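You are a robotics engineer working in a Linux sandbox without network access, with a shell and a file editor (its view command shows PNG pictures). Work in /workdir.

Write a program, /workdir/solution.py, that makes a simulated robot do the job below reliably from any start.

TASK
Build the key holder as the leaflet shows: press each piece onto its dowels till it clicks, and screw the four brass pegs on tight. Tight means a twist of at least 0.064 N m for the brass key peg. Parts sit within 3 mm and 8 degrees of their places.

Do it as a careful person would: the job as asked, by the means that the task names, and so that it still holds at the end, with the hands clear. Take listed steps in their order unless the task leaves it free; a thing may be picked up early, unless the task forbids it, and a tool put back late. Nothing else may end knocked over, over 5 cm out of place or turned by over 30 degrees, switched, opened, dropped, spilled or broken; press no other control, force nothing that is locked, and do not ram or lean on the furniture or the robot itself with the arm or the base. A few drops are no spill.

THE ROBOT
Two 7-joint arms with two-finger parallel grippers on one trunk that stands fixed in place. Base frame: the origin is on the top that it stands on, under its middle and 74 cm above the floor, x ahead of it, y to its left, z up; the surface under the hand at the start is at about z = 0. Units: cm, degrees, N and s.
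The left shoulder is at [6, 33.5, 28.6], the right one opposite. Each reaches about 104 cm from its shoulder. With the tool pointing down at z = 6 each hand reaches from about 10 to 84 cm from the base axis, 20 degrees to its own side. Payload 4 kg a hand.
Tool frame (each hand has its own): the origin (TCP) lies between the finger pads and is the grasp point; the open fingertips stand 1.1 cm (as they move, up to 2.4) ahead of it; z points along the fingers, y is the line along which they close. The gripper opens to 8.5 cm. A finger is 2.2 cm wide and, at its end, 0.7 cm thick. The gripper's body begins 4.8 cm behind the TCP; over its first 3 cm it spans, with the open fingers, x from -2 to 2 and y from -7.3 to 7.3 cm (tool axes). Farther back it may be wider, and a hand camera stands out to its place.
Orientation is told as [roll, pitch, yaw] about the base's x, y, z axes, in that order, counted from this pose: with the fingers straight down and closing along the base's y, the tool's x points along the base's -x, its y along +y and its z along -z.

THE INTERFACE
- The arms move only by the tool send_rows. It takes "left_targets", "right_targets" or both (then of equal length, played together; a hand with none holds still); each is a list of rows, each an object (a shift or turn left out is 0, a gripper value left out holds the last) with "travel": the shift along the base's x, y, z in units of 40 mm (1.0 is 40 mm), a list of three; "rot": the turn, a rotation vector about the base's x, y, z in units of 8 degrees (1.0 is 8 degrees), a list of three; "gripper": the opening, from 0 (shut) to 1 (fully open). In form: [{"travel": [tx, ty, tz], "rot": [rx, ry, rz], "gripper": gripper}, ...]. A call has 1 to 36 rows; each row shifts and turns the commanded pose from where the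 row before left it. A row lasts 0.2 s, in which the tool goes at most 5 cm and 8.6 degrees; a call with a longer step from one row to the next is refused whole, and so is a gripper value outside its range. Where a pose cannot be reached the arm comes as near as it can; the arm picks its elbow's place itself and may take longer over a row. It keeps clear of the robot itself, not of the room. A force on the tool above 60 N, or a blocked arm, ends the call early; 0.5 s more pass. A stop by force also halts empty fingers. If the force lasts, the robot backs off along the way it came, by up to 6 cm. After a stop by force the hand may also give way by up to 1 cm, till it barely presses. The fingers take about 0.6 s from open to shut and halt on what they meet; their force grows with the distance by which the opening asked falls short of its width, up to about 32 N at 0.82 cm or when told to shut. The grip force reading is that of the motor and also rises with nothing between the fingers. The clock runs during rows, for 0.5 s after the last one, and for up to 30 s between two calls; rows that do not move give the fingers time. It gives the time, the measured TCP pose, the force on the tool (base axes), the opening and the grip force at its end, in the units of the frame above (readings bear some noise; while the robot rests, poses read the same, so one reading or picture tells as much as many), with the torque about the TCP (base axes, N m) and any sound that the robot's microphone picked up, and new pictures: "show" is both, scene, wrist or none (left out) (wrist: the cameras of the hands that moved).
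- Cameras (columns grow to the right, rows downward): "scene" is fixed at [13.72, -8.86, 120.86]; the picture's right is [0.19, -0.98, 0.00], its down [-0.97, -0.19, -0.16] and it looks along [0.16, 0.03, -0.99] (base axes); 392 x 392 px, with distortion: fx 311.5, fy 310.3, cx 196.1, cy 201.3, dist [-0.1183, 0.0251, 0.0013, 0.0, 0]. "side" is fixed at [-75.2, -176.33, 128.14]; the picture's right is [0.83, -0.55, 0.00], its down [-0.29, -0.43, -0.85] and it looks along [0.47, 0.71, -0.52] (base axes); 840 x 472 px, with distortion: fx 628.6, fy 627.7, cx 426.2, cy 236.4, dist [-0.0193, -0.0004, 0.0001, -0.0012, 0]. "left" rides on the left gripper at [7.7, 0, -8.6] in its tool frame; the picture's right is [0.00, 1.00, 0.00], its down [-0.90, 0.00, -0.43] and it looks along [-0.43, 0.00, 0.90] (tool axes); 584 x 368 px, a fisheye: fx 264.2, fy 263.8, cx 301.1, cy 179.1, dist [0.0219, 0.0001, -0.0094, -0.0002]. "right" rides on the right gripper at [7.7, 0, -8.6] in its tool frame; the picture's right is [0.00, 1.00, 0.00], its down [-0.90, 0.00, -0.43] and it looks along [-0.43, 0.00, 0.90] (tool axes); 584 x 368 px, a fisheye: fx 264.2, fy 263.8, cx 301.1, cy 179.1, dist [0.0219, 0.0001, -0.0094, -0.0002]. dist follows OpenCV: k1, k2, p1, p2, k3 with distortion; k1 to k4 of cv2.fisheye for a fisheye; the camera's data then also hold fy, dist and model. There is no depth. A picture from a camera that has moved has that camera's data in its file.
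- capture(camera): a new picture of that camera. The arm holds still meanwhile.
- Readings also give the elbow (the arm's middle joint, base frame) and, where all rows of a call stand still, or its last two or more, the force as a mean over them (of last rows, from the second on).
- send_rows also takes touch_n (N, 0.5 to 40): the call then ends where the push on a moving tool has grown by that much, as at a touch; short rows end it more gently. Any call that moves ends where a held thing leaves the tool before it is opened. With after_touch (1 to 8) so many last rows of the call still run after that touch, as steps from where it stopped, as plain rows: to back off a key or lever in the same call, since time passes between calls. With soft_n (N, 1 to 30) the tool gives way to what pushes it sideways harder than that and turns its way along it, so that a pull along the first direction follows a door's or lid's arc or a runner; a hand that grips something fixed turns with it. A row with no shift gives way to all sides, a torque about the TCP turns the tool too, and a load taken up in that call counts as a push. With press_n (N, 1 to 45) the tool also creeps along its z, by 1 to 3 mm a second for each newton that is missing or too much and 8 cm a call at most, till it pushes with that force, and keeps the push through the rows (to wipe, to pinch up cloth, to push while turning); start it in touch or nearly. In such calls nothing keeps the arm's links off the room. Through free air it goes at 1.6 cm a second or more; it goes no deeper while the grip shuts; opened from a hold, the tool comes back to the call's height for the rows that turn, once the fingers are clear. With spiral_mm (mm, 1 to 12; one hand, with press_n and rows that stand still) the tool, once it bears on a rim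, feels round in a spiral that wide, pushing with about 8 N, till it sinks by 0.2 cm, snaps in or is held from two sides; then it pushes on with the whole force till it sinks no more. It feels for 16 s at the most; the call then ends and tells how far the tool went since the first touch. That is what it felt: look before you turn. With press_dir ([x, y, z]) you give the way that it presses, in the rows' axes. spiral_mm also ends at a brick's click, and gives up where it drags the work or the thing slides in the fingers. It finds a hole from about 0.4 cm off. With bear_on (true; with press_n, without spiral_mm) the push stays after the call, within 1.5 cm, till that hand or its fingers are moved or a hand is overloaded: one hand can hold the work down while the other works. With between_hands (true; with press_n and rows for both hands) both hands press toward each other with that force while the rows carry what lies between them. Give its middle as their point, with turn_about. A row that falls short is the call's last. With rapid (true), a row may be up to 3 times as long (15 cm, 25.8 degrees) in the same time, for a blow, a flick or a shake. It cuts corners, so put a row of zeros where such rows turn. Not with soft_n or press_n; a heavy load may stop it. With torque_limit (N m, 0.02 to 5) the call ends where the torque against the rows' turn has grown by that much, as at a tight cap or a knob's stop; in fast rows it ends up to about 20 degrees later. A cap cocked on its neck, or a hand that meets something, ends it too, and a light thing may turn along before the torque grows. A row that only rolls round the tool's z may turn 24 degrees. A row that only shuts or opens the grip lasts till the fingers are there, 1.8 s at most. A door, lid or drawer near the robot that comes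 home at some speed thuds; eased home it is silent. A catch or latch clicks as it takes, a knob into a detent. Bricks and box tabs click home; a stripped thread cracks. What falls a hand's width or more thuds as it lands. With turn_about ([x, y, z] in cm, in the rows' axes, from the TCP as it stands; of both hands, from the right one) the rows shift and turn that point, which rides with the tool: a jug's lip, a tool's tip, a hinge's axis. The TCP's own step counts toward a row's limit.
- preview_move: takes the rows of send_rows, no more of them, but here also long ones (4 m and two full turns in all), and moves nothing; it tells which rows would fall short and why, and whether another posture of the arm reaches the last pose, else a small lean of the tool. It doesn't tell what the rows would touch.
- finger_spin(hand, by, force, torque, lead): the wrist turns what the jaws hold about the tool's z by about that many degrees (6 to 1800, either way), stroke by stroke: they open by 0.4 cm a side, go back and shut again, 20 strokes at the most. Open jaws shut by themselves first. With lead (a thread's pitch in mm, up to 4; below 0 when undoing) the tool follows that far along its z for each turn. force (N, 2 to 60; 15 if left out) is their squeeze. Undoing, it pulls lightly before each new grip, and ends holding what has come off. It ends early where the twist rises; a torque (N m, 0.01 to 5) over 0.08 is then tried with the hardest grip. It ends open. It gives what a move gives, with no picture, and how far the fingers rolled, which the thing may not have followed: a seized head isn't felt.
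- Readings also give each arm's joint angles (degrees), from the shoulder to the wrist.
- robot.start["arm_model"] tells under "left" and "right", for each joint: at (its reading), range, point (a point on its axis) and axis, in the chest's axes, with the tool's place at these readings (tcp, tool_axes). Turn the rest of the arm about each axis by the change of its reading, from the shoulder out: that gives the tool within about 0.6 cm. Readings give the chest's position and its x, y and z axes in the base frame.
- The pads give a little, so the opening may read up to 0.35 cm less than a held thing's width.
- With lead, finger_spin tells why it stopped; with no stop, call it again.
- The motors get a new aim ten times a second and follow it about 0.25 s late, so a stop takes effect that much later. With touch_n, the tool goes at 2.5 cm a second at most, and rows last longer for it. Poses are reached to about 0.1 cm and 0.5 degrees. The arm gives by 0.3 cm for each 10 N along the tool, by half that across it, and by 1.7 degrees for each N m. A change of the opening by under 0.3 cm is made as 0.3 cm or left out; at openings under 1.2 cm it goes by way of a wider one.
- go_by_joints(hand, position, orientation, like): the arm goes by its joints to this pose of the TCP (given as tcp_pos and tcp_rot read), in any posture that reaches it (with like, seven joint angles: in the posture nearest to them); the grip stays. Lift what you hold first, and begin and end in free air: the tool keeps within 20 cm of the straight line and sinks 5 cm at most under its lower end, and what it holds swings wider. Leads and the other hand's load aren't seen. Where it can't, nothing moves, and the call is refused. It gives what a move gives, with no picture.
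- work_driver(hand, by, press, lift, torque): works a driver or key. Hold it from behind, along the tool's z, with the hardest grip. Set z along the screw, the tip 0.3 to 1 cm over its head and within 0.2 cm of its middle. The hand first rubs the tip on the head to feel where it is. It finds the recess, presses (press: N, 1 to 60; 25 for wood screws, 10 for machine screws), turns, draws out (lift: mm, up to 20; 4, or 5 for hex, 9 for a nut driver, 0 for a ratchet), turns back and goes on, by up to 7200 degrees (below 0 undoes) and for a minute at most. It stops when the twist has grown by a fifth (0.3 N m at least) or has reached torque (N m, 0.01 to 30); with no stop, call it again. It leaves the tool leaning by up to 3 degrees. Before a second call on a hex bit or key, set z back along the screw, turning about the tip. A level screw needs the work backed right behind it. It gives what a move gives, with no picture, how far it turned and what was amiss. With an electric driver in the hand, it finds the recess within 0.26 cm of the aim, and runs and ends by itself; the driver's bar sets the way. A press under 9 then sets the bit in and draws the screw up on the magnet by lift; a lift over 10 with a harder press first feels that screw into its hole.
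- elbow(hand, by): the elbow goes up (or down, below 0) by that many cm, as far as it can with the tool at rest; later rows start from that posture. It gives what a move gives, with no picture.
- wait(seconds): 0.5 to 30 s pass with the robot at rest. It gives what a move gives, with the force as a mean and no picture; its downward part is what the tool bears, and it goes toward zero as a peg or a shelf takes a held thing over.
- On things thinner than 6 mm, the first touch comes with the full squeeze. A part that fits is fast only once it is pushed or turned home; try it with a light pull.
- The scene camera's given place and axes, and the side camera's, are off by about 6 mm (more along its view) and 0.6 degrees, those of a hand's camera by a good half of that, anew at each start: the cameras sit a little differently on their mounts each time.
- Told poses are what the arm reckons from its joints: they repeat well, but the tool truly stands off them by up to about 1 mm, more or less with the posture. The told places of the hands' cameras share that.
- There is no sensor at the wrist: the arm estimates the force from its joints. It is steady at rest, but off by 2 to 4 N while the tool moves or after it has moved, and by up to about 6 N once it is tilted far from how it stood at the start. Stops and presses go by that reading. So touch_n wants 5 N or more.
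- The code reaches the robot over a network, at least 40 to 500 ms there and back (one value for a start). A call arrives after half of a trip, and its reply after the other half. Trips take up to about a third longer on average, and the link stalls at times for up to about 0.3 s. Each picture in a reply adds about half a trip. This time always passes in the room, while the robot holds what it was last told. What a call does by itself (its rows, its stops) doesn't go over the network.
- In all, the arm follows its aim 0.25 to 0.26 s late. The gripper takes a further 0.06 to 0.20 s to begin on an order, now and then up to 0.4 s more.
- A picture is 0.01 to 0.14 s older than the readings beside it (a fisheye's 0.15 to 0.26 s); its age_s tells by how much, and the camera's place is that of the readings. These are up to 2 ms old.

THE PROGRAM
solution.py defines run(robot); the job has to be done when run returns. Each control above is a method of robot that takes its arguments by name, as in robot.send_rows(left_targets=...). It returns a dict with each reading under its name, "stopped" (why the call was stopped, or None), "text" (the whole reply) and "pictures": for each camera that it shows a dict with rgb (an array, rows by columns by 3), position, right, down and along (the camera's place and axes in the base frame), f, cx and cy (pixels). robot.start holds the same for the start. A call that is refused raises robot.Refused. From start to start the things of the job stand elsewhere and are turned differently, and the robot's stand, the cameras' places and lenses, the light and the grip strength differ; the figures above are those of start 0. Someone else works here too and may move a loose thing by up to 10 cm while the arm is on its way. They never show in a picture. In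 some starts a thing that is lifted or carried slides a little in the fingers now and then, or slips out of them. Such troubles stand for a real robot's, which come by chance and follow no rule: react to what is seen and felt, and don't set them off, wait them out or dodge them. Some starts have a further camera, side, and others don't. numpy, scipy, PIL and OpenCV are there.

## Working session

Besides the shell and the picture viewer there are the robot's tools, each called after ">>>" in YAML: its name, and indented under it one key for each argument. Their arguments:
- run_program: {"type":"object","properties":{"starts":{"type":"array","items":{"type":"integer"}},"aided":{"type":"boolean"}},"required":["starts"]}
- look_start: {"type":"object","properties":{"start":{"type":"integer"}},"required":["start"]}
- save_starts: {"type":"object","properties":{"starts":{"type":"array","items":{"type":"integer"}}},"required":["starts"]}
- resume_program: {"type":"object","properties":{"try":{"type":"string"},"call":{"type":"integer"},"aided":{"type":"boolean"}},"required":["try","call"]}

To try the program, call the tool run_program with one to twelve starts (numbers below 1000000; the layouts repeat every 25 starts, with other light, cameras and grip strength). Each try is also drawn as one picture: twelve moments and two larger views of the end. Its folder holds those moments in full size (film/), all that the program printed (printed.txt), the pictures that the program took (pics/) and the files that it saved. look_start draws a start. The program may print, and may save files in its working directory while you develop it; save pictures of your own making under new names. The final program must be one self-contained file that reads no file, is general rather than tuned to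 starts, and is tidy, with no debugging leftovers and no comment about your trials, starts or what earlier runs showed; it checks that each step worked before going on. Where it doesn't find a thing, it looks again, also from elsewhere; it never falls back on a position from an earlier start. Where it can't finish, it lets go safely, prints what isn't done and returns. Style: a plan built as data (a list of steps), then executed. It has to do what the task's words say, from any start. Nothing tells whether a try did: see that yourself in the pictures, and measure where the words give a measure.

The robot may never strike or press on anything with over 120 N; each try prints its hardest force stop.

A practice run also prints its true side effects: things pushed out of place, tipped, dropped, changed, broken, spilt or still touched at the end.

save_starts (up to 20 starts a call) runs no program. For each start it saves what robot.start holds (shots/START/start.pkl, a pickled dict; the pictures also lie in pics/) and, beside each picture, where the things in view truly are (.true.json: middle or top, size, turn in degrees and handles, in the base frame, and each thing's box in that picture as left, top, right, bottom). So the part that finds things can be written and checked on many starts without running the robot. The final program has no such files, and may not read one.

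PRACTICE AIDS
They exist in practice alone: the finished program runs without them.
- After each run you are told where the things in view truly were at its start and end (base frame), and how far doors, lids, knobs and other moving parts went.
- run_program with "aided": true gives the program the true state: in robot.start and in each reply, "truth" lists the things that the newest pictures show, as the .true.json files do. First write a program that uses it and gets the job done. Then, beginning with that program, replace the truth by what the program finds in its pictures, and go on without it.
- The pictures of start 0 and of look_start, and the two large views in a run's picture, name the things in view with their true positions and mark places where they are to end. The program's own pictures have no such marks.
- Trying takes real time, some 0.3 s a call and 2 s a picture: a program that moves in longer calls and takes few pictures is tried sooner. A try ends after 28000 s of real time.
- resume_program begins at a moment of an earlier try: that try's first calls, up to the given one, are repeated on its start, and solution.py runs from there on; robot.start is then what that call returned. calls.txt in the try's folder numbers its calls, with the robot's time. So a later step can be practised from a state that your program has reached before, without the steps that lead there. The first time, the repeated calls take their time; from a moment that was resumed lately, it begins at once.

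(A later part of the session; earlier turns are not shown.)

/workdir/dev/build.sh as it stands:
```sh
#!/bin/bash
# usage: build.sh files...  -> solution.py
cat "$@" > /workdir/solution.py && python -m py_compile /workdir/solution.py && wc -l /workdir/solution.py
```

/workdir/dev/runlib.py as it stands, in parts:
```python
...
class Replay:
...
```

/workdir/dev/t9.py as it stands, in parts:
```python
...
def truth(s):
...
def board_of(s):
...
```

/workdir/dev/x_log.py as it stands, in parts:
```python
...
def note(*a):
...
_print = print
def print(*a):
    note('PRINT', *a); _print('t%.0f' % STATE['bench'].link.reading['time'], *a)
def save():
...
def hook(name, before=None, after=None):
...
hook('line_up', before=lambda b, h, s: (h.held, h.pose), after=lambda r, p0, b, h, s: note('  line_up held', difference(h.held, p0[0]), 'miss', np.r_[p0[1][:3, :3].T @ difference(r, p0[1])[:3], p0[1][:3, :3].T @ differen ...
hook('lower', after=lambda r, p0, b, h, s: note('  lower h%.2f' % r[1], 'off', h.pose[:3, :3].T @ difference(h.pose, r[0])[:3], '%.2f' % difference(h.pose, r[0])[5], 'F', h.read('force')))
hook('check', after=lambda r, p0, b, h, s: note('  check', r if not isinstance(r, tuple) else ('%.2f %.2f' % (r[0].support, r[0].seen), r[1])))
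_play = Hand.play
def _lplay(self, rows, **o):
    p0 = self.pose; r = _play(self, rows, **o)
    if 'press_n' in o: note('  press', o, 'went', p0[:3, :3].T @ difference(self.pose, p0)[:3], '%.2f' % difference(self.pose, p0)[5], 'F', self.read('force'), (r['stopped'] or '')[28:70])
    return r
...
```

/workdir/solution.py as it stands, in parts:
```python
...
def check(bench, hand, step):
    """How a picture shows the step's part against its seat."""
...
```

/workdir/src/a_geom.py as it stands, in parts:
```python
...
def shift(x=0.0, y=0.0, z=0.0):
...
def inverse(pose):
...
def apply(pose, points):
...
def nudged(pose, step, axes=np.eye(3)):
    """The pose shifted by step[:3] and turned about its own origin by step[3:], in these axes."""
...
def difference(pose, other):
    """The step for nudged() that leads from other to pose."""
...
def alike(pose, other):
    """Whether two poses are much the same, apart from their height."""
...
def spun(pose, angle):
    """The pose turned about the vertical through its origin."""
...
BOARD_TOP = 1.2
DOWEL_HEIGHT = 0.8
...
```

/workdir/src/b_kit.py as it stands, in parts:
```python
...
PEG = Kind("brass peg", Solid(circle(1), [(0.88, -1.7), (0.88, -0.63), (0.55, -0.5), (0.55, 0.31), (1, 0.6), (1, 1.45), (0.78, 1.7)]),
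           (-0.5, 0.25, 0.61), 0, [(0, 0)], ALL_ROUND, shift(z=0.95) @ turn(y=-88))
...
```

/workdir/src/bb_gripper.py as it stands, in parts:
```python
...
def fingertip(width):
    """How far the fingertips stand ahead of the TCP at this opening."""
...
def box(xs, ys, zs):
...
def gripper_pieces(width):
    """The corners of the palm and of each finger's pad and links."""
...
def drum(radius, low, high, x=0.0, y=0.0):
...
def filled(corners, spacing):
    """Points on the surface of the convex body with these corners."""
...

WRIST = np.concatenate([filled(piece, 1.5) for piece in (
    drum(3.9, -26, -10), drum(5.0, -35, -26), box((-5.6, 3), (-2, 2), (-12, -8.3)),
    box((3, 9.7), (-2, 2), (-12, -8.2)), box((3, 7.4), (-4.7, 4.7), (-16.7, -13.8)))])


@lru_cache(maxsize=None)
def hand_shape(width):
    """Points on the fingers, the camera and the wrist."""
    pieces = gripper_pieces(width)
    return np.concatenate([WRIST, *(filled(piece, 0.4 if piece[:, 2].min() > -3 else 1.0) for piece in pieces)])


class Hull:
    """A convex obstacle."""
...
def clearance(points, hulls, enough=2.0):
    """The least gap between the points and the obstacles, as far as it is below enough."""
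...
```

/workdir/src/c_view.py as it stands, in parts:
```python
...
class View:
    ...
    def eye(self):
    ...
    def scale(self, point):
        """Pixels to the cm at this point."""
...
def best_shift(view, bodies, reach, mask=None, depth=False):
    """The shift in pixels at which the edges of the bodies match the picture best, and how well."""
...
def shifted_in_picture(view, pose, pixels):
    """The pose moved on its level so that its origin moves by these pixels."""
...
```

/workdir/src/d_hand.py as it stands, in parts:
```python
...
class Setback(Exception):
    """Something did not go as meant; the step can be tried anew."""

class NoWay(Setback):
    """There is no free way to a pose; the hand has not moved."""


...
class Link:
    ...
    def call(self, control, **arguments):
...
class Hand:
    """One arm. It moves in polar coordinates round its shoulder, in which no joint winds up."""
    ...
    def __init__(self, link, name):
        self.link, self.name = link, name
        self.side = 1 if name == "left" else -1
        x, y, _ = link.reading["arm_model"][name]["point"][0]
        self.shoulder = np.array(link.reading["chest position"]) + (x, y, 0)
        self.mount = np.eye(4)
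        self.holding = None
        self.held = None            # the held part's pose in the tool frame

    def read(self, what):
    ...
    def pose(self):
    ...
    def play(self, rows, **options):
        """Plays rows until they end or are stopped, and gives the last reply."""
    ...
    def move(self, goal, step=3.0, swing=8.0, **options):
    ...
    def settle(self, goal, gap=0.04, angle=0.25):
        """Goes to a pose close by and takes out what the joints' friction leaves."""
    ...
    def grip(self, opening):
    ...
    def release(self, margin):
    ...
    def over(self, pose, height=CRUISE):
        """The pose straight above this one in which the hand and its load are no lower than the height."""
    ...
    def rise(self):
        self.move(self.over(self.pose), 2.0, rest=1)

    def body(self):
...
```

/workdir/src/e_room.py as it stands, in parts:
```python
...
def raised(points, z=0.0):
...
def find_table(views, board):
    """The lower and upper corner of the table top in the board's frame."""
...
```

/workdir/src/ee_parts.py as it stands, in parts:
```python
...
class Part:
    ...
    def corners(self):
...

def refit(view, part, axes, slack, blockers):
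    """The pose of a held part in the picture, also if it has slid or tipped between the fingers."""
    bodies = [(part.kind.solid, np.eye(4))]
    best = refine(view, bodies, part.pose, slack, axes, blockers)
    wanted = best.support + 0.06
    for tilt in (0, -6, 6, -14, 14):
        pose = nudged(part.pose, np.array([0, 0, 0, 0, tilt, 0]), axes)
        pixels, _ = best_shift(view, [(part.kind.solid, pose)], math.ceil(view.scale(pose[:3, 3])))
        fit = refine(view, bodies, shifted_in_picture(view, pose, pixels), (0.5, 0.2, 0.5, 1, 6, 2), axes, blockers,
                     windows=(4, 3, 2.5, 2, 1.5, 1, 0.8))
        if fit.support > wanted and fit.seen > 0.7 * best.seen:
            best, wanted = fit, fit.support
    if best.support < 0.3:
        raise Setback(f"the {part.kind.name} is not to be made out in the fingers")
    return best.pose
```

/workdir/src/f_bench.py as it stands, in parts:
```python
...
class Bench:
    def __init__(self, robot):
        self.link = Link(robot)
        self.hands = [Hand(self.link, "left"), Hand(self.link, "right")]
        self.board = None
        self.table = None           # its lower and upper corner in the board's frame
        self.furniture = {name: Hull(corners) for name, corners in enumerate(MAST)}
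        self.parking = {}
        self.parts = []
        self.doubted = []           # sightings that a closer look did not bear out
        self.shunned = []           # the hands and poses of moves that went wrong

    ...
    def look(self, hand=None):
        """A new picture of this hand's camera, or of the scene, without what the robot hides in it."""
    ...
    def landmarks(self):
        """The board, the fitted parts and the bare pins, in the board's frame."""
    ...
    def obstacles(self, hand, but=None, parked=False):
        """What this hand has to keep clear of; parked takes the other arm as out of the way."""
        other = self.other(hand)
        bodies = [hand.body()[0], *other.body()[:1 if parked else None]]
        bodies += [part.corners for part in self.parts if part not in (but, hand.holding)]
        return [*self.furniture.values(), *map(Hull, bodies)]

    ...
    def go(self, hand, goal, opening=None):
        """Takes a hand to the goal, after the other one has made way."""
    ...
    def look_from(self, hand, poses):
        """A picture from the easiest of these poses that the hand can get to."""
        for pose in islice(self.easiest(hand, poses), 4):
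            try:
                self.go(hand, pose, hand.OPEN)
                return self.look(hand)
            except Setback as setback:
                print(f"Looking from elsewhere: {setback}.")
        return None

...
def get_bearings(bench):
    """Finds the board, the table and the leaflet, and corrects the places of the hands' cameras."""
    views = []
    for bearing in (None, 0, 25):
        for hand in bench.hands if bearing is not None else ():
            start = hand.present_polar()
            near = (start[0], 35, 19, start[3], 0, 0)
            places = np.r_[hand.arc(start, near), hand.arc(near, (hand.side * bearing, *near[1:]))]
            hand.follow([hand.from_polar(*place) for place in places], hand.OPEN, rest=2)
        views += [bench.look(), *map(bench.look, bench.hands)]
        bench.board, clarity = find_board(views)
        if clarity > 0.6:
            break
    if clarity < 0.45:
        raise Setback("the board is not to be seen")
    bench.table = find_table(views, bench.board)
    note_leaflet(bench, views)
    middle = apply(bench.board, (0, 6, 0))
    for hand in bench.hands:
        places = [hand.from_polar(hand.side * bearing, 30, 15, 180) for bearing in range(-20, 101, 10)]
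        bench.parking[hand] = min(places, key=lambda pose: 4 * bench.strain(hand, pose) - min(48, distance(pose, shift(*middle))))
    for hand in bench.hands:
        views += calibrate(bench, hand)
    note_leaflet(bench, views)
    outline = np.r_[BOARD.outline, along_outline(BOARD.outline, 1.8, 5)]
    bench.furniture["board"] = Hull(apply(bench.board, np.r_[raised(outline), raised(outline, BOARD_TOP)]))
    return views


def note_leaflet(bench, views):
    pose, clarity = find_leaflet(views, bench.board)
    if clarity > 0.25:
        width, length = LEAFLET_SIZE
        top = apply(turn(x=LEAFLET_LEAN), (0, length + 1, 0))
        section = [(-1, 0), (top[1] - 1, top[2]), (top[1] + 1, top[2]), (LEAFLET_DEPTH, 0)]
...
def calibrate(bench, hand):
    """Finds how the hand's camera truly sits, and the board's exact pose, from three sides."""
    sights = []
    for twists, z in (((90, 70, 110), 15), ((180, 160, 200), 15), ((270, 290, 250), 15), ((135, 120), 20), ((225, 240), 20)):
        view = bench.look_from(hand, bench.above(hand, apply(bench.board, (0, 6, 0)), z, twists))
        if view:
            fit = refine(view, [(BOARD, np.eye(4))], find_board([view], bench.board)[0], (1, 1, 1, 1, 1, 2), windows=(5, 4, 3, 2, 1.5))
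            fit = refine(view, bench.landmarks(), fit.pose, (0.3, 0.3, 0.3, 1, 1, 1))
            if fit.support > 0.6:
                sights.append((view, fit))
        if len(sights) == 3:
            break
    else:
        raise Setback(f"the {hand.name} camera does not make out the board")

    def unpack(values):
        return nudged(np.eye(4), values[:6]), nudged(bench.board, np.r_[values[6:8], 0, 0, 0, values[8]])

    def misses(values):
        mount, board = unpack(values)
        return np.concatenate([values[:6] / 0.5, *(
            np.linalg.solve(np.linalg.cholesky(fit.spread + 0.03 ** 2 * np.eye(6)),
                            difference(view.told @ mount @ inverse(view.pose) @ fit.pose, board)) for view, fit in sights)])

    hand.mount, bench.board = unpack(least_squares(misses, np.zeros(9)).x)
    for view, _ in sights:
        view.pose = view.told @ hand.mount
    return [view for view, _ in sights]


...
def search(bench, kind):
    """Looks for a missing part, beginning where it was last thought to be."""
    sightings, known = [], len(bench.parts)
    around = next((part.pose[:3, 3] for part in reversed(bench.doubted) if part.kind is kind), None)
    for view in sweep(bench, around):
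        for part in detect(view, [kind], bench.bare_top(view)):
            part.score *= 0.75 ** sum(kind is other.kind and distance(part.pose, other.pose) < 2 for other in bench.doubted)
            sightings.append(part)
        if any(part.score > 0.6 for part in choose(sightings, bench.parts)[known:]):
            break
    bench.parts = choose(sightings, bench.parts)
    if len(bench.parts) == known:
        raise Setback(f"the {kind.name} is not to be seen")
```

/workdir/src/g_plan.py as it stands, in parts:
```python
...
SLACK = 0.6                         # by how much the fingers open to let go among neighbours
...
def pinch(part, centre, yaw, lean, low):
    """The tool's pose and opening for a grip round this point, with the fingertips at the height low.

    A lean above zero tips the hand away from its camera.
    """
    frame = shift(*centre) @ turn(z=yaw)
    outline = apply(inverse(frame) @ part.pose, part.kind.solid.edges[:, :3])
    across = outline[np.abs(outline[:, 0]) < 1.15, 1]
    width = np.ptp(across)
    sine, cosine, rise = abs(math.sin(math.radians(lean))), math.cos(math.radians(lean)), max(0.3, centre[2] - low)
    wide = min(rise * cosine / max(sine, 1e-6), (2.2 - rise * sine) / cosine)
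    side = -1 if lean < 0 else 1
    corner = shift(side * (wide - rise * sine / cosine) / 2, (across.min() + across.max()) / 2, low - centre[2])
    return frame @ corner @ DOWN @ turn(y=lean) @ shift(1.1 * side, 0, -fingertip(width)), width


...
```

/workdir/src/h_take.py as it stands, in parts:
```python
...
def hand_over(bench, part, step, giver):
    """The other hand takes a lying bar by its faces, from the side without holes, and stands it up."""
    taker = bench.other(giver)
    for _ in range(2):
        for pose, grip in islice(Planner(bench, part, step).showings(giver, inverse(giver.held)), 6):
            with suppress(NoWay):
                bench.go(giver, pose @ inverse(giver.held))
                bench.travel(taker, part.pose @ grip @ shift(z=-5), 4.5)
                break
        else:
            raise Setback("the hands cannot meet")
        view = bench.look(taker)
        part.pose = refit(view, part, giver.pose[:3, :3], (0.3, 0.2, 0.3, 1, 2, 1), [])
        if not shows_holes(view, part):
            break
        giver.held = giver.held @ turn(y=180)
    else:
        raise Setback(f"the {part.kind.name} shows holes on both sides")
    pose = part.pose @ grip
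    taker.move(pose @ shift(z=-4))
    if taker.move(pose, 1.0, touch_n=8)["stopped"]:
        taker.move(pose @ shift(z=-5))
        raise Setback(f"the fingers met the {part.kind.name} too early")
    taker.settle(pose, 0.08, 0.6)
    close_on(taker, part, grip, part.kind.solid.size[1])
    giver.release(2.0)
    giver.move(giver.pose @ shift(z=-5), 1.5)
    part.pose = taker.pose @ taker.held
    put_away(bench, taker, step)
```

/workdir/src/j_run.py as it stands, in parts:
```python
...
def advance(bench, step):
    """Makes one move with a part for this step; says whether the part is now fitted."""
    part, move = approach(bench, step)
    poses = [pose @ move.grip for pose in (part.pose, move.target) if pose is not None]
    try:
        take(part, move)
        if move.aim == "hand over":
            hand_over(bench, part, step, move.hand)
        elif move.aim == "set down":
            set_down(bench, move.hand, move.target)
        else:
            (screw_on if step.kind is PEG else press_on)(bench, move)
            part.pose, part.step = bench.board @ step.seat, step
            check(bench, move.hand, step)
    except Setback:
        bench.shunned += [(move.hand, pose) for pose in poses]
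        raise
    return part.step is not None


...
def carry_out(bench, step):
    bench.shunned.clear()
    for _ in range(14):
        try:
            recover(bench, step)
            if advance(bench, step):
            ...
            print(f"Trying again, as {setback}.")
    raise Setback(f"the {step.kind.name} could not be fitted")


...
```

```bash
cd /workdir/src; python - <<'EOF'
import re
def sub(fn,a,b,cnt=1):
    s=open(fn).read(); assert a in s,(fn,a); open(fn,'w').write(s.replace(a,b,cnt))
# kit
s=open('b_kit.py').read()
s=re.sub(r'MESH = \[.*?\n.*?\n','',s,flags=re.S,count=1)
open('b_kit.py','w').write(s)
# gripper
sub('bb_gripper.py','''WRIST = np.concatenate([filled(piece, 1.5) for piece in (
    drum(3.9, -26, -10), drum(5.0, -35, -26), box((-5.6, 3), (-2, 2), (-12, -8.3)),
    box((3, 9.7), (-2, 2), (-12, -8.2)), box((3, 7.4), (-4.7, 4.7), (-16.7, -13.8)))])


@lru_cache(maxsize=None)
def hand_shape(width):
    """Points on the fingers, the camera and the wrist."""
    pieces = gripper_pieces(width)
    return np.concatenate([WRIST, *(filled(piece, 0.4 if piece[:, 2].min() > -3 else 1.0) for piece in pieces)])
''','''WRIST_PIECES = [drum(3.9, -26, -10), drum(5.0, -35, -26), box((-5.6, 3), (-2, 2), (-12, -8.3)),
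                box((3, 9.7), (-2, 2), (-12, -8.2)), box((3, 7.4), (-4.7, 4.7), (-16.7, -13.8))]
WRIST_SHAPE = np.concatenate([filled(piece, 1.5) for piece in WRIST_PIECES])


@lru_cache(maxsize=None)
def hand_shape(width):
    """Points on the fingers, the camera and the wrist."""
    pieces = gripper_pieces(width)
    return np.concatenate([WRIST_SHAPE, *(filled(piece, 0.4 if piece[:, 2].min() > -3 else 1.0) for piece in pieces)])
''')
# hand
sub('d_hand.py','''        self.mount = np.eye(4)
''','''        self.mount = np.eye(4)      # the correction of the camera's told pose
        self.board = None           # the board's pose as this arm reckons it
''')
sub('d_hand.py','''        self.move(self.over(self.pose), 2.0, rest=1)
''','''        goal = self.over(self.pose)
        if goal[2, 3] > self.pose[2, 3] + 0.3:
            self.move(goal, 2.0, rest=1)
''')
sub('d_hand.py','''class NoWay(Setback):''','''class Impasse(Exception):
    """The job cannot be finished."""


class NoWay(Setback):''')
# bench
sub('f_bench.py','''        self.parking = {}
''','''        self.walls = []
        self.parking = {}
''')
sub('f_bench.py','''return [*self.furniture.values(), *map(Hull, bodies)]''','''return [*self.furniture.values(), *self.walls, *map(Hull, bodies)]''')
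sub('f_bench.py','''        raise Setback("the board is not to be seen")
    bench.table = find_table(views, bench.board)
    note_leaflet(bench, views)
''','''        raise Impasse("the board is not to be seen")
    note_surroundings(bench, views)
''')
sub('f_bench.py','''        views += calibrate(bench, hand)
    note_leaflet(bench, views)
''','''        views += calibrate(bench, hand)
    bench.board = nudged(bench.board, difference(bench.hands[0].board, bench.board) / 2)
    note_surroundings(bench, views)
''')
sub('f_bench.py','''    bench.furniture["board"] = Hull(apply(bench.board, np.r_[raised(outline), raised(outline, BOARD_TOP)]))
    return views


def note_leaflet(bench, views):
''','''    bench.furniture["board"] = Hull(apply(bench.board, np.r_[raised(outline), raised(outline, BOARD_TOP)]))


def note_surroundings(bench, views):
    """Takes note of the table top and the leaflet. There may be walls beside and behind the table."""
    (left, front), (right, back) = bench.table = find_table(views, bench.board)
    sides = [((left - 40, left - 4), (front, back + 40)), ((right + 4, right + 40), (front, back + 40)), ((left, right), (back + 4, back + 40))]
    bench.walls = [Hull(apply(bench.board, box(xs, ys, (0, 100)))) for xs, ys in sides]
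''')
sub('f_bench.py','''        raise Setback(f"the {hand.name} camera does not make out the board")''','''        raise Impasse(f"the {hand.name} camera does not make out the board")''')
sub('f_bench.py','''    hand.mount, bench.board = unpack(least_squares(misses, np.zeros(9)).x)
''','''    hand.mount, hand.board = unpack(least_squares(misses, np.zeros(9)).x)
    bench.board = hand.board
''')
EOF
cat b_kit.py | sed -n 36,46p; cat ../dev/t32.py
```

```text
ALL_ROUND = [(0, 0, angle) for angle in range(0, 180, 15)]
PANES = [rectangle(1.35, 1.35, *middle) for middle in rectangle(1.72, 1.72)]
OVEN = [rectangle(2.65, 1.75, 0, -0.65), rectangle(5.7, 0.5, 0, 1.5)]

WINDOW = Kind("window", slab(rectangle(4.2, 4.2), 1.6, PANES), (-0.3, -0.2, 0.23), 90, pair(1.1, 0), [(0, 0, 0), (0, 0, 90)])
DOOR = Kind("door", slab(rectangle(4.2, 8.4), 1.6), (-0.7, -0.4, -0.26), 180, pair(0, 2.6), [(0, 0, 90)])
SIEVE = Kind("sieve", slab(circle(1.9, corners=36), 1.6), (0.1, 0.09, 0.07), 90, [(0, 0)], ALL_ROUND)
PESTLE = Kind("pestle", slab(mirrored((0.5, -2.9), (0.8, -2.5), (0.8, -1.2), (0.5, -0.5), (0.5, 0.5), (0.8, 1.2), (0.8, 2.5), (0.5, 2.9)), 1.8),
              (-1.0, 0.21, 0.1), 180, pair(0, 1.8), [(0, 0, 90)])
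POT = Kind("pot", slab(mirrored((1.1, -1.3), (1.8, -0.6), (1.9, 0.2), (1.4, 1.3)), 2.0),
from runlib import *
import t9
def bench_of(s):
    r=Replay(s); b=Bench(r); b.board=t9.board_of(s); b.table=(np.array([-67,-34]),np.array([67,52]))
    V=[]
    for c,h in (('scene',None),('left',b.hands[0]),('right',b.hands[1])): r.pic=r.start['pictures'][c]; V.append(b.look(h))
    note_leaflet(b,V)
    outline = np.r_[BOARD.outline, along_outline(BOARD.outline, 1.8, 5)]
    b.furniture["board"] = Hull(apply(b.board, np.r_[raised(outline), raised(outline, BOARD_TOP)]))
    b.furniture['mug']=Hull(apply(b.board,drum(6,0,10,-52,43.5)))
    b.parts=[Part(kind_of(t),true_pose(t)) for t in t9.truth(s)]
    return b
def desc(m,p):
    a=m.hand.polar(p.pose@m.grip); s='%s%s(r%.0f t%.0f l%.0f'%(m.aim[0].upper(),m.hand.name[0],a[1],a[3],np.linalg.norm(a[4:]))
    if m.target is not None: c=m.hand.polar(m.target@m.grip); s+='>t%.0f'%c[3]
    if m.aim=='fit': s+=' low%.2f x%.1f'%(m.grip[2,3]+p.kind.height/2-fingertip(m.width),m.grip[0,3])+(' sw%d'%m.swing if p.kind is PEG else '')
    if m.aim=='set down': s+=' @%.0f,%.0f'%tuple(m.target[:2,3])
    return s+' c%.0f)'%m.cost
if __name__=='__main__':
  for s in map(int,sys.argv[1:]):
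    b=bench_of(s); print('layout',s)
    for step in PLAN:
        t0=time.time(); part=[p for p in b.parts if p.kind is step.kind and not p.step][0]; out=[]
        for _ in range(5):
            pl=Planner(b,part,step); m=next(pl.moves(),None)
            if m is None: out.append('!!!NONE at %s'%part.pose[:2,3]); break
            out.append(desc(m,part))
            if m.aim=='hand over':
                pose,g=next(pl.showings(m.hand,m.grip)); m=next(pl.settings(Move(b.other(m.hand),g,1.4,3,0),np.eye(4)),None)
                if m is None: out.append('!!!NOSET'); break
            part.pose=m.target
            if m.aim=='fit': break
        part.pose=b.board@step.seat; part.step=step
        if os.environ.get('ALL') or len(out)>1+(step.kind in (PEG,SHELF)) or 'NO' in out[-1] or m.cost>4 or time.time()-t0>4: print('  %-10s %4.1fs'%(step.kind.name,time.time()-t0),' '.join(out),flush=True)
```

```bash
cd /workdir/src; cat > i_fit.py <<'EOF'


# ---------------------------------------------------------------------------------------------
# Fitting a part
# ---------------------------------------------------------------------------------------------

def find_seat(bench, hand, view, seat):
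    """Where the picture shows a seat, going by the board, its pins and the fitted parts."""
    bodies = [(solid, inverse(seat) @ bench.board @ pose) for solid, pose in bench.landmarks()]
    blockers = [(part.kind.solid, part.pose) for part in bench.parts if part.pose[2, 3] > BOARD_TOP + 0.5]
    fit = refine(view, bodies, hand.board @ inverse(bench.board) @ seat, (0.15, 0.15, 0.04, 0.3, 0.3, 0.4),
                 blockers=blockers, windows=(4, 3, 2, 1.5, 1, 0.8))
    if fit.support < 0.35:
        raise Setback("the board is not to be made out")
    return fit.pose


def line_up(bench, hand, seat):
    """The tool's pose that puts the held part on its seat, from a picture of both."""
    view, part, axes = bench.look(hand), hand.holding, hand.pose[:3, :3]
    steady = refine(view, [(part.kind.solid, np.eye(4))], part.pose, (0.2, 0.12, 0, 0, 0, 1), axes, windows=(4, 3, 2.5, 2, 1.5, 1, 0.8))
    free = refit(view, part, axes)
    slid = free.support > steady.support + 0.15
    part.pose = free.pose if slid else steady.pose
    hand.held = inverse(hand.pose) @ part.pose
    if slid or steady.support < 0.3:
        raise Setback(f"the {part.kind.name} does not sit in the fingers as it was taken")
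    return find_seat(bench, hand, view, seat) @ inverse(hand.held)


def lower(bench, hand, seat):
    """Lines the held part up and lowers it till it bears; gives the tool's height at the seat."""
    solid = hand.holding.kind.solid
    beside = [part.corners[:, 2].max() for part in bench.parts
              if part.step and clearance(apply(seat, solid.skin), [Hull(part.corners)]) < 0.5]
    above = shift(z=max([BOARD_TOP + DOWEL_HEIGHT, *beside]) - BOARD_TOP + 0.4)
    pose = above @ hand.board @ inverse(bench.board) @ seat @ inverse(hand.held)
    if not alike(hand.pose, pose):
        bench.go(hand, hand.over(pose))
    if hand.move(shift(z=0.6) @ pose, 1.0, touch_n=8)["stopped"]:
        raise Setback("the way down to the board is not free")
    hand.move(pose, 0.5, touch_n=8, rest=2)
    for _ in range(3):
        goal = line_up(bench, hand, seat)
        miss = difference(above @ goal, hand.pose)
        hand.settle(above @ goal)
        if np.linalg.norm(miss[:3]) < 0.4 and np.linalg.norm(miss[3:]) < 2:
            break
    close = shift(z=DOWEL_HEIGHT + 0.2) @ goal
    if not hand.move(close, 0.4, touch_n=6)["stopped"]:
        hand.settle(close)
        hand.move(shift(z=-0.2) @ goal, 0.1, touch_n=6)
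    return goal[2, 3]


def engage(bench, hand, seat, force):
    """Feels for the pins with the held part; says whether it has gone onto them."""
    level, clicks = lower(bench, hand, seat), bench.link.clicks
    for _ in range(3):
        outcome = hand.play([{}] * 4, press_n=force, spiral_mm=2.5)["stopped"] or ""
        found = "sank" in outcome
        if bench.link.clicks > clicks or found and hand.pose[2, 3] < level + DOWEL_HEIGHT - 0.1:
            return True
        if not found:
            break
    hand.rise()
    return False


def push_home(bench, hand, step):
    """Presses on the part's top with the shut fingers, till it clicks."""
    clicks = bench.link.clicks
    hand.grip(0)
    for x, y in dict.fromkeys([(0, 0), *step.kind.holes]):
        pose = hand.pose
        pose[:3, 3] = apply(hand.board @ step.seat, (x, y, step.kind.height / 2 + fingertip(0)))
        hand.move(hand.over(pose))
        hand.move(shift(z=1.4) @ pose, 1.0, touch_n=8)
        hand.move(shift(z=-0.3) @ pose, 0.2, touch_n=6)
        hand.play([{}] * 8, press_n=32)
        hand.rise()
        if bench.link.clicks > clicks:
            return


def press_on(bench, move, step):
    """Presses the held piece onto its dowels; says whether it has clicked."""
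    hand, clicks = move.hand, bench.link.clicks
    if not any(engage(bench, hand, seat, 14) for seat in (move.target, spun(move.target, -move.swing))):
        raise Setback(f"the {step.kind.name} does not find its dowels")
    if bench.link.clicks == clicks:
        hand.play([{}] * 6, press_n=20)
    hand.release(SLACK)
    hand.rise()
    if bench.link.clicks == clicks:
        push_home(bench, hand, step)
    return bench.link.clicks > clicks


def screw_on(bench, move, step):
    """Screws the held peg onto its stud; says whether it has come tight."""
    hand = move.hand
    if not any(engage(bench, hand, move.target, 8) for _ in range(2)):
        raise Setback("the peg does not find its stud")
    start, rolled = hand.pose, 0
    start[:2, 3] = hand.holding.pose[:2, 3]
    hand.holding = None
    while rolled < 1800:
        reply = bench.link.call("finger_spin", hand=hand.name, by=move.swing, force=20, torque=0.12, lead=1.0)
        rolled += reply["fingers rolled"]
        if reply["stopped"]:
            break
        hand.move(shift(z=-rolled / 3600) @ start, swing=8.5)
    hand.rise()
    return "twist" in (reply["stopped"] or "")


def shows_seated(bench, hand, view, step):
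    """Whether the picture shows the step's part on its seat."""
    seat = find_seat(bench, hand, view, bench.board @ step.seat)
    blockers = [(part.kind.solid, part.pose) for part in bench.parts if part.step and part.step is not step]
    fit = refine(view, [(step.kind.solid, np.eye(4))], seat, (0.2, 0.2, 0.3, 0, 0, 3), blockers=blockers)
    return fit.support > 0.4 and np.abs(difference(fit.pose, seat) / (0.3, 0.3, 0.3, 8, 8, 8)).max() < 1
EOF
python - <<'EOF'
def sub(fn,a,b,cnt=1):
    s=open(fn).read(); assert a in s,(fn,a); open(fn,'w').write(s.replace(a,b,cnt))
s=open('ee_parts.py').read(); i=s.index('def refit(')
open('ee_parts.py','w').write(s[:i]+'''def refit(view, part, axes):
    """The best match of a held part that may have slid or tipped between the fingers."""
    fits = []
    for tilt in (0, -6, 6, -14, 14):
        pose = nudged(part.pose, np.array([0, 0, 0, 0, tilt, 0]), axes)
        pixels, _ = best_shift(view, [(part.kind.solid, pose)], math.ceil(view.scale(pose[:3, 3])))
        fits.append(refine(view, [(part.kind.solid, np.eye(4))], shifted_in_picture(view, pose, pixels), (0.5, 0.2, 0.5, 1, 6, 2), axes,
                           windows=(4, 3, 2.5, 2, 1.5, 1, 0.8)))
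    return max(fits, key=lambda fit: fit.support * fit.seen)
''')
sub('h_take.py','''        part.pose = refit(view, part, giver.pose[:3, :3], (0.3, 0.2, 0.3, 1, 2, 1), [])
''','''        fit = refit(view, part, giver.pose[:3, :3])
        if fit.support > 0.4:
            part.pose = fit.pose
''')
sub('f_bench.py','''        raise Setback(f"the {kind.name} is not to be seen")''','''        raise Impasse(f"the {kind.name} is not to be seen")''')
sub('j_run.py','''            (screw_on if step.kind is PEG else press_on)(bench, move)
            part.pose, part.step = bench.board @ step.seat, step
            check(bench, move.hand, step)
''','''            fast = (screw_on if step.kind is PEG else press_on)(bench, move, step)
            part.pose, part.step = bench.board @ step.seat, step
            if not shows_seated(bench, move.hand, bench.look(move.hand), step) or not fast:
                print(f"The {step.kind.name} may not be home ({fast}).")
''')
sub('j_run.py','''    raise Setback(f"the {step.kind.name} could''','''    raise Impasse(f"the {step.kind.name} could''')
sub('j_run.py','''    except Setback as setback:
        print(f"Stopping, as {setback}.")''','''    except Impasse as impasse:
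        print(f"Stopping, as {impasse}.")''')
sub('g_plan.py','''    across = outline[np.abs(outline[:, 0]) < 1.15, 1]
''','''    across = outline[(np.abs(outline[:, 0]) < 1.15) & (outline[:, 2] > low - centre[2]), 1]
''')
s=open('../dev/x_log.py').read()
i=s.index("hook('lower'"); j=s.index("_play = Hand.play")
s=s[:i]+'''hook('lower', after=lambda r, p0, b, h, s: note('  lower h%.2f' % (h.pose[2, 3] - r), 'F', h.read('force')))
hook('engage', after=lambda r, p0, b, h, s, f: note('  engage', r))
hook('push_home', before=lambda *a: note('  push_home'))
hook('screw_on', before=lambda *a: len(CALLS), after=lambda r, p0, b, m, s: note('  screwed', r, sum(c[3].get('fingers rolled', 0) for c in CALLS[p0:]), [c[3]['stopped'][:30] for c in CALLS[p0:] if c[1] == 'finger_spin' and c[3]['stopped']]))
hook('shows_seated', after=lambda r, p0, b, h, v, s: note('  seated', r, FITS[-1]))
FITS = []
_refine = refine
def refine(view, bodies, pose, *a, **k):
    f = _refine(view, bodies, pose, *a, **k)
    if TAG[0] in ('line_up', 'shows_seated', 'hand_over'): FITS.append('%.2f/%.2f %s' % (f.support, f.seen, difference(f.pose, pose)))
    return f
_line_up = line_up
def line_up(b, h, s):
    n = len(FITS)
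    try: return _line_up(b, h, s)
    finally: note('    fits', [x[:9] for x in FITS[n:]])
'''+s[j:]
s=s.replace("(r['stopped'] or '')[28:70]","(r['stopped'] or '')[28:130].split('; the comm')[0].replace('it sank and bears again, or is held from two sides', 'SANK')")
s=s.replace("_print('t%.0f' % STATE['bench'].link.reading['time'], *a)","_print('t%.0f' % STATE['bench'].link.reading['time'], *[str(x)[:110] for x in a])")
open('../dev/x_log.py','w').write(s)
EOF
cd ../dev; sed -i 's/    note_leaflet(b,V)/    note_surroundings(b,V); b.table=(np.array([-67,-34]),np.array([67,52]))/' t32.py; cat > t42.py <<'EOF'
from runlib import *
import t9
for s in range(25):
    r=Replay(s); b=Bench(r); b.board=t9.board_of(s); V=[]
    for c,h in (('scene',None),('left',b.hands[0]),('right',b.hands[1])): r.pic=r.start['pictures'][c]; V.append(b.look(h))
    P=apply(inverse(b.board),[t['centre'] for t in t9.truth(s)])
    print(s,*find_table(V,b.board),P.min(axis=0)[:2].round(),P.max(axis=0)[:2].round())
EOF
python t42.py
```

```text
0 [-66. -33.] [66. 46.] [-51. -10.] [56. 34.]
1 [-67. -33.] [67. 51.] [-37. -12.] [52. 37.]
2 [-68. -33.] [67. 48.] [-50. -10.] [51. 40.]
3 [-66. -35.] [68. 49.] [-47. -14.] [48. 28.]
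4 [-67. -34.] [67. 50.] [-43.  -6.] [53. 32.]
5 [-67. -33.] [67. 52.] [-51. -13.] [49. 30.]
6 [-68. -32.] [67. 53.] [-48. -11.] [52. 33.]
7 [-65. -32.] [68. 53.] [-50. -14.] [50. 34.]
8 [-68. -35.] [67. 51.] [-52. -12.] [47. 35.]
9 [-67. -34.] [67. 48.] [-43. -10.] [53. 31.]
10 [-65. -33.] [71. 51.] [-50. -16.] [45. 31.]
11 [-67. -32.] [67. 52.] [-55. -10.] [57. 27.]
12 [-67. -34.] [66. 48.] [-52. -13.] [52. 27.]
13 [-66. -32.] [68. 53.] [-54. -16.] [41. 31.]
14 [-67. -34.] [69. 52.] [-46. -14.] [46. 34.]
15 [-67. -34.] [66. 52.] [-44.  -9.] [54. 31.]
16 [-67. -34.] [67. 51.] [-54.  -9.] [53. 37.]
17 [-66. -34.] [68. 48.] [-49. -12.] [48. 39.]
18 [-66. -33.] [67. 51.] [-47.  -7.] [49. 33.]
19 [-66. -32.] [67. 52.] [-52.  -7.] [54. 29.]
20 [-67. -33.] [67. 47.] [-41.  -1.] [52. 33.]
21 [-68. -35.] [68. 50.] [-49. -19.] [53. 35.]
22 [-66. -33.] [67. 53.] [-46.  -9.] [52. 31.]
23 [-66. -33.] [67. 51.] [-47.  -5.] [52. 29.]
24 [-67. -33.] [67. 49.] [-44.  -6.] [49. 32.]
```

```bash
cd /workdir/dev; (timeout 550 python t32.py 0 1 2 3 4 5 6 7 8 9 10 11 12 > /tmp/a.txt 2>&1 &) ; timeout 550 python t32.py 13 14 15 16 17 18 19 20 21 22 23 24 > /tmp/b.txt 2>&1; sleep 15; cat /tmp/a.txt /tmp/b.txt | grep -c . ; cat /tmp/a.txt /tmp/b.txt | grep -E "NO|Error|Trace" ; cat /tmp/a.txt | head -40; cd ..; dev/build.sh src/[a-y]*.py dev/x_log.py
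```

```text
118
layout 0
  pot         0.5s Sl(r18 t189 l22>t185 @38,50 c5) Fl(r36 t185 l0>t138 low0.65 x-0.0 c1)
  mortar      0.5s Sr(r72 t171 l12>t180 @44,-34 c7) Fr(r36 t180 l0>t51 low0.65 x0.0 c3)
  cheese      2.0s Sr(r13 t173 l32>t182 @40,-43 c6) Fr(r36 t167 l0>t232 low0.35 x0.0 c2)
layout 1
  window      0.5s Sr(r22 t193 l12>t191 @46,-56 c3) Fr(r46 t191 l0>t128 low0.35 x0.0 c1)
  pot         0.5s Sl(r11 t204 l32>t180 @38,49 c7) Fl(r36 t180 l0>t313 low0.65 x0.0 c3)
  stove       0.5s Sl(r18 t199 l22>t169 @41,43 c4) Fl(r36 t169 l0>t227 low0.65 x0.0 c1)
layout 2
  brass peg   3.0s Sr(r42 t175 l0>t205 @44,-29 c1) Sr(r39 t205 l20>t222 @55,-41 c9) Fr(r50 t175 l0>t113 low1.90 x0.0 sw120 c2)
  pestle      0.8s Sl(r21 t185 l12>t169 @44,34 c5) Fl(r38 t170 l0>t229 low0.65 x0.0 c1)
  water jar   0.6s Sr(r21 t185 l12>t170 @37,-50 c3) Fr(r36 t170 l0>t231 low0.65 x0.0 c1)
layout 3
  door        0.6s Sl(r16 t247 l32>t158 @35,57 c7) Fl(r38 t158 l0>t235 low0.35 x0.0 c1)
  sieve       2.9s Sl(r67 t275 l22>t281 @41,-24 c9) Fl(r67 t206 l0>t175 low0.35 x0.0 c1)
  pot         0.6s Sl(r23 t205 l12>t191 @41,48 c3) Fl(r38 t191 l0>t306 low0.65 x0.0 c3)
  stove       0.6s Sl(r23 t179 l12>t154 @26,63 c3) Fl(r36 t154 l0>t40 low0.65 x-0.0 c3)
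  cheese      2.9s Sr(r10 t184 l32>t213 @17,-18 c7) Fl(r52 t189 l0>t209 low0.35 x-0.0 c4)
layout 4
  window      0.1s Fl(r70 t208 l0>t226 low0.35 x-0.0 c6)
  brass peg   2.7s Sr(r21 t176 l12>t161 @40,-51 c4) Sr(r37 t340 l20>t223 @40,-51 c13) Fr(r39 t176 l0>t117 low1.90 x0.0 sw120 c2)
  stove       0.6s Sl(r22 t231 l12>t162 @26,63 c4) Fl(r36 t162 l0>t220 low0.65 x-0.0 c1)
  water jar   0.1s Fl(r61 t317 l0>t215 low0.65 x0.0 c5)
layout 5
  stove       0.6s Sl(r30 t122 l0>t181 @38,-9 c3) Fr(r40 t269 l0>t250 low0.65 x0.0 c3)
  shelf       2.2s Sl(r23 t216 l12>t166 @20,66 c4) Hl(r39 t166 l0 c2) Fl(r47 t114 l0>t103 low1.25 x2.2 c3)
layout 6
  brass peg   2.8s Sl(r60 t199 l22>t171 @50,-24 c8) Sr(r45 t252 l20>t217 @56,-30 c7) Fr(r50 t186 l0>t122 low1.90 x0.0 sw120 c1)
  mortar      0.5s Sl(r22 t184 l12>t181 @34,57 c3) Fl(r36 t181 l0>t50 low0.65 x0.0 c3)
  stove       0.6s Sl(r19 t192 l22>t183 @40,45 c4) Fl(r36 t183 l0>t42 low0.65 x-0.0 c3)
  water jar   0.6s Sr(r23 t172 l12>t176 @41,-42 c4) Fr(r36 t267 l0>t234 low0.65 x0.0 c1)
  cheese      2.1s Sr(r21 t185 l12>t167 @38,-51 c3) Fr(r37 t211 l0>t237 low0.35 x0.0 c2)
layout 7
  brass peg   3.5s Sr(r32 t221 l12>t177 @41,-9 c7) Sl(r55 t90 l20>t209 @41,-9 c9) Fr(r42 t177 l0>t118 low1.90 x-0.0 sw120 c3)
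  stove       0.7s Sl(r43 t154 l0>t166 @41,-9 c3) Fr(r42 t279 l0>t250 low0.65 x0.0 c3)
  ledge       1.6s Hl(r28 t158 l0 c2) Fr(r40 t201 l0>t161 low1.55 x-3.2 c3)
  shelf       1.9s Sl(r19 t123 l22>t174 @22,66 c5) Hl(r40 t175 l0 c2) Fr(r32 t213 l0>t154 low1.25 x-2.2 c3)
layout 8
  brass peg   2.7s Sr(r17 t218 l22>t123 @20,-66 c5) Sr(r35 t302 l20>t246 @20,-66 c8) Fr(r36 t184 l0>t120 low1.90 x-0.0 sw120 c1)
  brass peg   2.2s Sr(r22 t158 l12>t285 @43,24 c6) Sl(r37 t324 l20>t228 @49,30 c10) Fl(r43 t181 l0>t239 low1.90 x0.0 sw120 c3)
1825 /workdir/solution.py
```

>>> run_program:
  starts: [1,2,3,4]
  aided: true

```text
start 1: the program crashed; ended at 316 s after 162 calls; force stops 0; side effects: none; picture: runs/013_start1/film.png
truly, at the start (base frame, cm): miniature ledge middle [26.6, 17.9, 1.6], turned 2.0 degrees; miniature roof middle [35.5, -19.0, 2.0], turned -14.0 degrees; miniature shelf middle [26.6, 25.0, 0.7], turned -159.0 degrees; miniature stove middle [23.0, 37.6, 1.1], turned -55.0 degrees; miniature pot middle [15.2, 38.5, 1.0], turned -124.0 degrees; miniature mortar middle [61.3, 29.3, 1.1], turned 58.0 degrees; miniature pestle middle [46.4, 34.8, 0.9], turned -133.0 degrees; miniature door middle [39.3, 25.7, 0.8], turned -160.0 degrees; miniature window middle [25.5, -43.1, 0.8], turned -41.0 degrees; miniature water jar middle [29.6, -51.3, 1.0], turned -146.0 degrees; miniature cheese middle [43.2, -36.8, 0.9], turned 172.0 degrees; miniature sieve middle [62.9, -30.3, 0.8], turned -137.0 degrees; brass key peg middle [36.5, -35.8, 1.0], turned -157.0 degrees; brass key peg middle [14.0, -18.5, 1.0], turned -93.0 degrees; brass key peg middle [44.8, -46.4, 1.0], turned 14.0 degrees; brass key peg middle [34.5, -41.1, 1.0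], turned 83.0 degrees
truly, at the end (base frame, cm): miniature ledge middle [26.6, 17.9, 1.6], turned 2.0 degrees; miniature roof middle [35.5, -19.0, 2.0], turned -14.0 degrees; miniature shelf middle [26.6, 25.0, 0.7], turned -159.0 degrees; miniature stove middle [23.0, 37.6, 1.1], turned -55.0 degrees; miniature pot middle [15.2, 38.5, 1.0], turned -124.0 degrees; miniature mortar middle [61.3, 29.3, 1.1], turned 58.0 degrees; miniature pestle middle [46.4, 34.8, 0.9], turned -133.0 degrees; miniature door middle [30.5, -7.4, 2.0], turned 90.0 degrees; miniature window middle [39.1, -7.4, 2.0], turned 90.0 degrees; miniature water jar middle [29.6, -51.3, 1.0], turned -146.0 degrees; miniature cheese middle [43.2, -36.8, 0.9], turned 172.0 degrees; miniature sieve middle [62.9, -30.3, 0.8], turned -137.0 degrees; brass key peg middle [36.5, -35.8, 1.0], turned -157.0 degrees; brass key peg middle [53.6, -36.0, 1.7], turned 139.0 degrees; brass key peg middle [44.8, -46.4, 1.0], turned 14.0 degrees; brass key peg middle [34.5, -41.1, 1.0], turned 83.0 degrees
t245 Trying again, as the right hand finds no free way.
t270 Trying again, as the right hand finds no free way.
t316 Trying again, as no hand can get at the brass peg.
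t316 Trying again, as no hand can get at the brass peg.
t316 Trying again, as no hand can get at the brass peg.
t316 Trying again, as no hand can get at the brass peg.
t316 Trying again, as no hand can get at the brass peg.
t316 Trying again, as no hand can get at the brass peg.
t316 Trying again, as no hand can get at the brass peg.
t316 Trying again, as no hand can get at the brass peg.
t316 Trying again, as no hand can get at the brass peg.
t316 Trying again, as no hand can get at the brass peg.
t316 Trying again, as no hand can get at the brass peg.
t316 Stopping, as the brass peg could not be fitted.
Traceback (most recent call last):
  File "solution.py", line 1824, in run
    try: _run(robot)
         ~~~~^^^^^^^
  File "solution.py", line 1742, in run
    bench.travel(hand, bench.parking[hand])
    ~~~~~~~~~~~~^^^^^^^^^^^^^^^^^^^^^^^^^^^
  File "solution.py", line 1087, in travel
    raise NoWay(f"the {hand.name} hand finds no free way")
<run_path>.NoWay: the left hand finds no free way

start 2: the program ran to its end; ended at 265 s after 119 calls; force stops 0; side effects: none; picture: runs/013_start2/film.png
truly, at the start (base frame, cm): miniature ledge middle [45.4, 21.8, 1.6], turned -31.0 degrees; miniature roof middle [35.5, -19.0, 2.0], turned -14.0 degrees; miniature shelf middle [21.8, 38.6, 0.7], turned 121.0 degrees; miniature stove middle [36.5, 51.1, 1.1], turned 33.0 degrees; miniature pot middle [30.9, 38.7, 1.0], turned 16.0 degrees; miniature mortar middle [62.4, 37.5, 1.1], turned -68.0 degrees; miniature pestle middle [22.0, 17.6, 0.9], turned -129.0 degrees; miniature door middle [66.4, 24.9, 0.8], turned 97.0 degrees; miniature window middle [35.2, -37.2, 0.8], turned -61.0 degrees; miniature water jar middle [26.3, -38.0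, 1.0], turned -109.0 degrees; miniature cheese middle [44.6, -39.5, 0.9], turned 8.0 degrees; miniature sieve middle [27.8, -50.3, 0.8], turned -141.0 degrees; brass key peg middle [15.3, -34.2, 1.0], turned -140.0 degrees; brass key peg middle [47.4, -29.1, 1.0], turned -170.0 degrees; brass key peg middle [24.6, -29.2, 1.0], turned -176.0 degrees; brass key peg middle [32.4, -29.9, 1.0], turned -153.0 degrees
truly, at the end (base frame, cm): miniature ledge middle [45.4, 21.8, 1.6], turned -31.0 degrees; miniature roof middle [35.5, -19.0, 2.0], turned -14.0 degrees; miniature shelf middle [21.8, 38.6, 0.7], turned 121.0 degrees; miniature stove middle [36.5, 51.1, 1.1], turned 33.0 degrees; miniature pot middle [30.9, 38.7, 1.0], turned 16.0 degrees; miniature mortar middle [62.4, 37.5, 1.1], turned -68.0 degrees; miniature pestle middle [22.0, 17.6, 0.9], turned -129.0 degrees; miniature door middle [66.4, 24.9, 0.8], turned 97.0 degrees; miniature window middle [37.6, -7.2, 2.5], turned -10.0 degrees; miniature water jar middle [26.3, -38.0, 1.0], turned -109.0 degrees; miniature cheese middle [44.6, -39.5, 0.9], turned 8.0 degrees; miniature sieve middle [27.8, -50.3, 0.8], turned -141.0 degrees; brass key peg middle [15.3, -34.2, 1.0], turned -140.0 degrees; brass key peg middle [47.4, -29.1, 1.0], turned -170.0 degrees; brass key peg middle [24.6, -29.2, 1.0], turned -176.0 degrees; brass key peg middle [32.4, -29.9, 1.0], turned -153.0 degrees
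t175 Trying again, as the window slipped out of the fingers.
t255 Stopping, as the window is not to be seen.

start 3: the program ran to its end; ended at 34 s after 24 calls; force stops 0; side effects: none; picture: runs/013_start3/film.png
truly, at the start (base frame, cm): miniature ledge middle [41.2, 27.5, 1.6], turned -1.0 degrees; miniature roof middle [35.5, -14.0, 2.0], turned -14.0 degrees; miniature shelf middle [19.3, 31.7, 0.7], turned -10.0 degrees; miniature stove middle [17.3, 53.1, 1.1], turned 150.0 degrees; miniature pot middle [28.7, 36.6, 1.0], turned -146.0 degrees; miniature mortar middle [52.2, 45.0, 1.1], turned 83.0 degrees; miniature pestle middle [39.1, 46.4, 0.9], turned 97.0 degrees; miniature door middle [18.3, 42.7, 0.8], turned 17.0 degrees; miniature window middle [30.3, -25.9, 0.8], turned 129.0 degrees; miniature water jar middle [53.6, -42.1, 1.0], turned -126.0 degrees; miniature cheese middle [11.4, -25.2, 0.9], turned 156.0 degrees; miniature sieve middle [14.2, -33.3, 0.8], turned 162.0 degrees; brass key peg middle [43.9, -29.2, 1.0], turned 160.0 degrees; brass key peg middle [28.1, -35.3, 1.0], turned -143.0 degrees; brass key peg middle [35.9, -33.4, 1.0], turned -147.0 degrees; brass key peg middle [47.6, -39.5, 1.0], turned 22.0 degrees
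truly, at the end (base frame, cm): miniature ledge middle [41.2, 27.5, 1.6], turned -1.0 degrees; miniature roof middle [35.5, -14.0, 2.0], turned -14.0 degrees; miniature shelf middle [19.3, 31.7, 0.7], turned -10.0 degrees; miniature stove middle [17.3, 53.1, 1.1], turned 150.0 degrees; miniature pot middle [28.7, 36.6, 1.0], turned -146.0 degrees; miniature mortar middle [52.2, 45.0, 1.1], turned 83.0 degrees; miniature pestle middle [39.1, 46.4, 0.9], turned 97.0 degrees; miniature door middle [18.3, 42.7, 0.8], turned 17.0 degrees; miniature window middle [30.3, -25.9, 0.8], turned 129.0 degrees; miniature water jar middle [53.6, -42.1, 1.0], turned -126.0 degrees; miniature cheese middle [11.4, -25.2, 0.9], turned 156.0 degrees; miniature sieve middle [14.2, -33.3, 0.8], turned 162.0 degrees; brass key peg middle [43.9, -29.2, 1.0], turned 160.0 degrees; brass key peg middle [28.1, -35.3, 1.0], turned -143.0 degrees; brass key peg middle [35.9, -33.4, 1.0], turned -147.0 degrees; brass key peg middle [47.6, -39.5, 1.0], turned 22.0 degrees
t28 Stopping, as the left camera does not make out the board.

start 4: the program ran to its end; ended at 1687 s after 809 calls; force stops 0; side effects: yd keys shelf is still touched; picture: runs/013_start4/film.png
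truly, at the start (base frame, cm): miniature ledge middle [37.0, 25.0, 1.6], turned -17.0 degrees; miniature roof middle [35.5, -14.0, 2.0], turned -14.0 degrees; miniature shelf middle [21.5, 35.7, 0.7], turned -12.0 degrees; miniature stove middle [21.3, 48.9, 1.1], turned 8.0 degrees; miniature pot middle [43.7, 36.9, 1.0], turned -140.0 degrees; miniature mortar middle [57.9, 33.4, 1.1], turned -161.0 degrees; miniature pestle middle [57.1, 40.8, 0.9], turned -92.0 degrees; miniature door middle [36.4, 45.6, 0.8], turned 149.0 degrees; miniature window middle [23.5, -34.4, 0.8], turned -47.0 degrees; miniature water jar middle [19.9, -26.0, 1.0], turned -30.0 degrees; miniature cheese middle [46.5, -39.7, 0.9], turned 118.0 degrees; miniature sieve middle [40.9, -37.6, 0.8], turned 2.0 degrees; brass key peg middle [21.6, -47.4, 1.0], turned -39.0 degrees; brass key peg middle [33.8, -44.0, 1.0], turned -127.0 degrees; brass key peg middle [27.5, -24.6, 1.0], turned -90.0 degrees; brass key peg middle [51.0, -44.1, 1.0], turned 1.0 degrees
truly, at the end (base frame, cm): miniature ledge middle [25.5, 6.0, 2.8], turned -90.0 degrees; miniature roof middle [42.3, 6.0, 3.2], turned -90.0 degrees; miniature shelf middle [31.4, -42.2, 13.1], turned -20.0 degrees; miniature stove middle [28.2, 13.8, 2.3], turned -90.0 degrees; miniature pot middle [31.5, 13.8, 2.2], turned -91.0 degrees; miniature mortar middle [28.5, 5.8, 2.3], turned -90.0 degrees; miniature pestle middle [33.7, 5.8, 2.1], turned -90.0 degrees; miniature door middle [30.5, -2.4, 2.0], turned 90.0 degrees; miniature window middle [39.1, -2.4, 2.0], turned 89.0 degrees; miniature water jar middle [19.9, -26.0, 1.0], turned -30.0 degrees; miniature cheese middle [46.5, -39.7, 0.9], turned 118.0 degrees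; miniature sieve middle [39.3, 4.6, 2.0], turned -14.0 degrees; brass key peg middle [21.3, -3.0, 2.9], turned -79.0 degrees; brass key peg middle [21.3, 9.0, 2.9], turned -90.0 degrees; brass key peg middle [21.3, 15.0, 2.9], turned -76.0 degrees; brass key peg middle [21.3, 3.0, 2.9], turned -90.0 degrees
t93 Looking from elsewhere: the left hand finds no free way.
t93 Looking from elsewhere: the left hand finds no free way.
t1041 The pestle is not where it was.
t1047 The pestle is not where it was.
t1271 Trying again, as the stove does not sit in the fingers as it was taken.
t1330 Trying again, as the right hand finds no free way.
t1366 Trying again, as the roof does not sit in the fingers as it was taken.
t1466 Trying again, as the roof does not find its dowels.
t1502 Trying again, as the roof does not sit in the fingers as it was taken.
t1532 Trying again, as the roof does not sit in the fingers as it was taken.
t1562 Trying again, as the right hand finds no free way.
t1649 The ledge may not be home (True).
t1677 Trying again, as the hands cannot meet.
t1677 Trying again, as there is no room to set the shelf down.
t1677 Trying again, as there is no room to set the shelf down.
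t1677 Trying again, as there is no room to set the shelf down.
t1677 Trying again, as there is no room to set the shelf down.
t1677 Trying again, as there is no room to set the shelf down.
t1677 Trying again, as there is no room to set the shelf down.
t1677 Trying again, as there is no room to set the shelf down.
t1677 Trying again, as there is no room to set the shelf down.
t1677 Trying again, as there is no room to set the shelf down.
t1677 Trying again, as there is no room to set the shelf down.
t1677 Trying again, as there is no room to set the shelf down.
t1677 Trying again, as there is no room to set the shelf down.
t1677 Trying again, as there is no room to set the shelf down.
t1677 Stopping, as the shelf could not be fitted.
```

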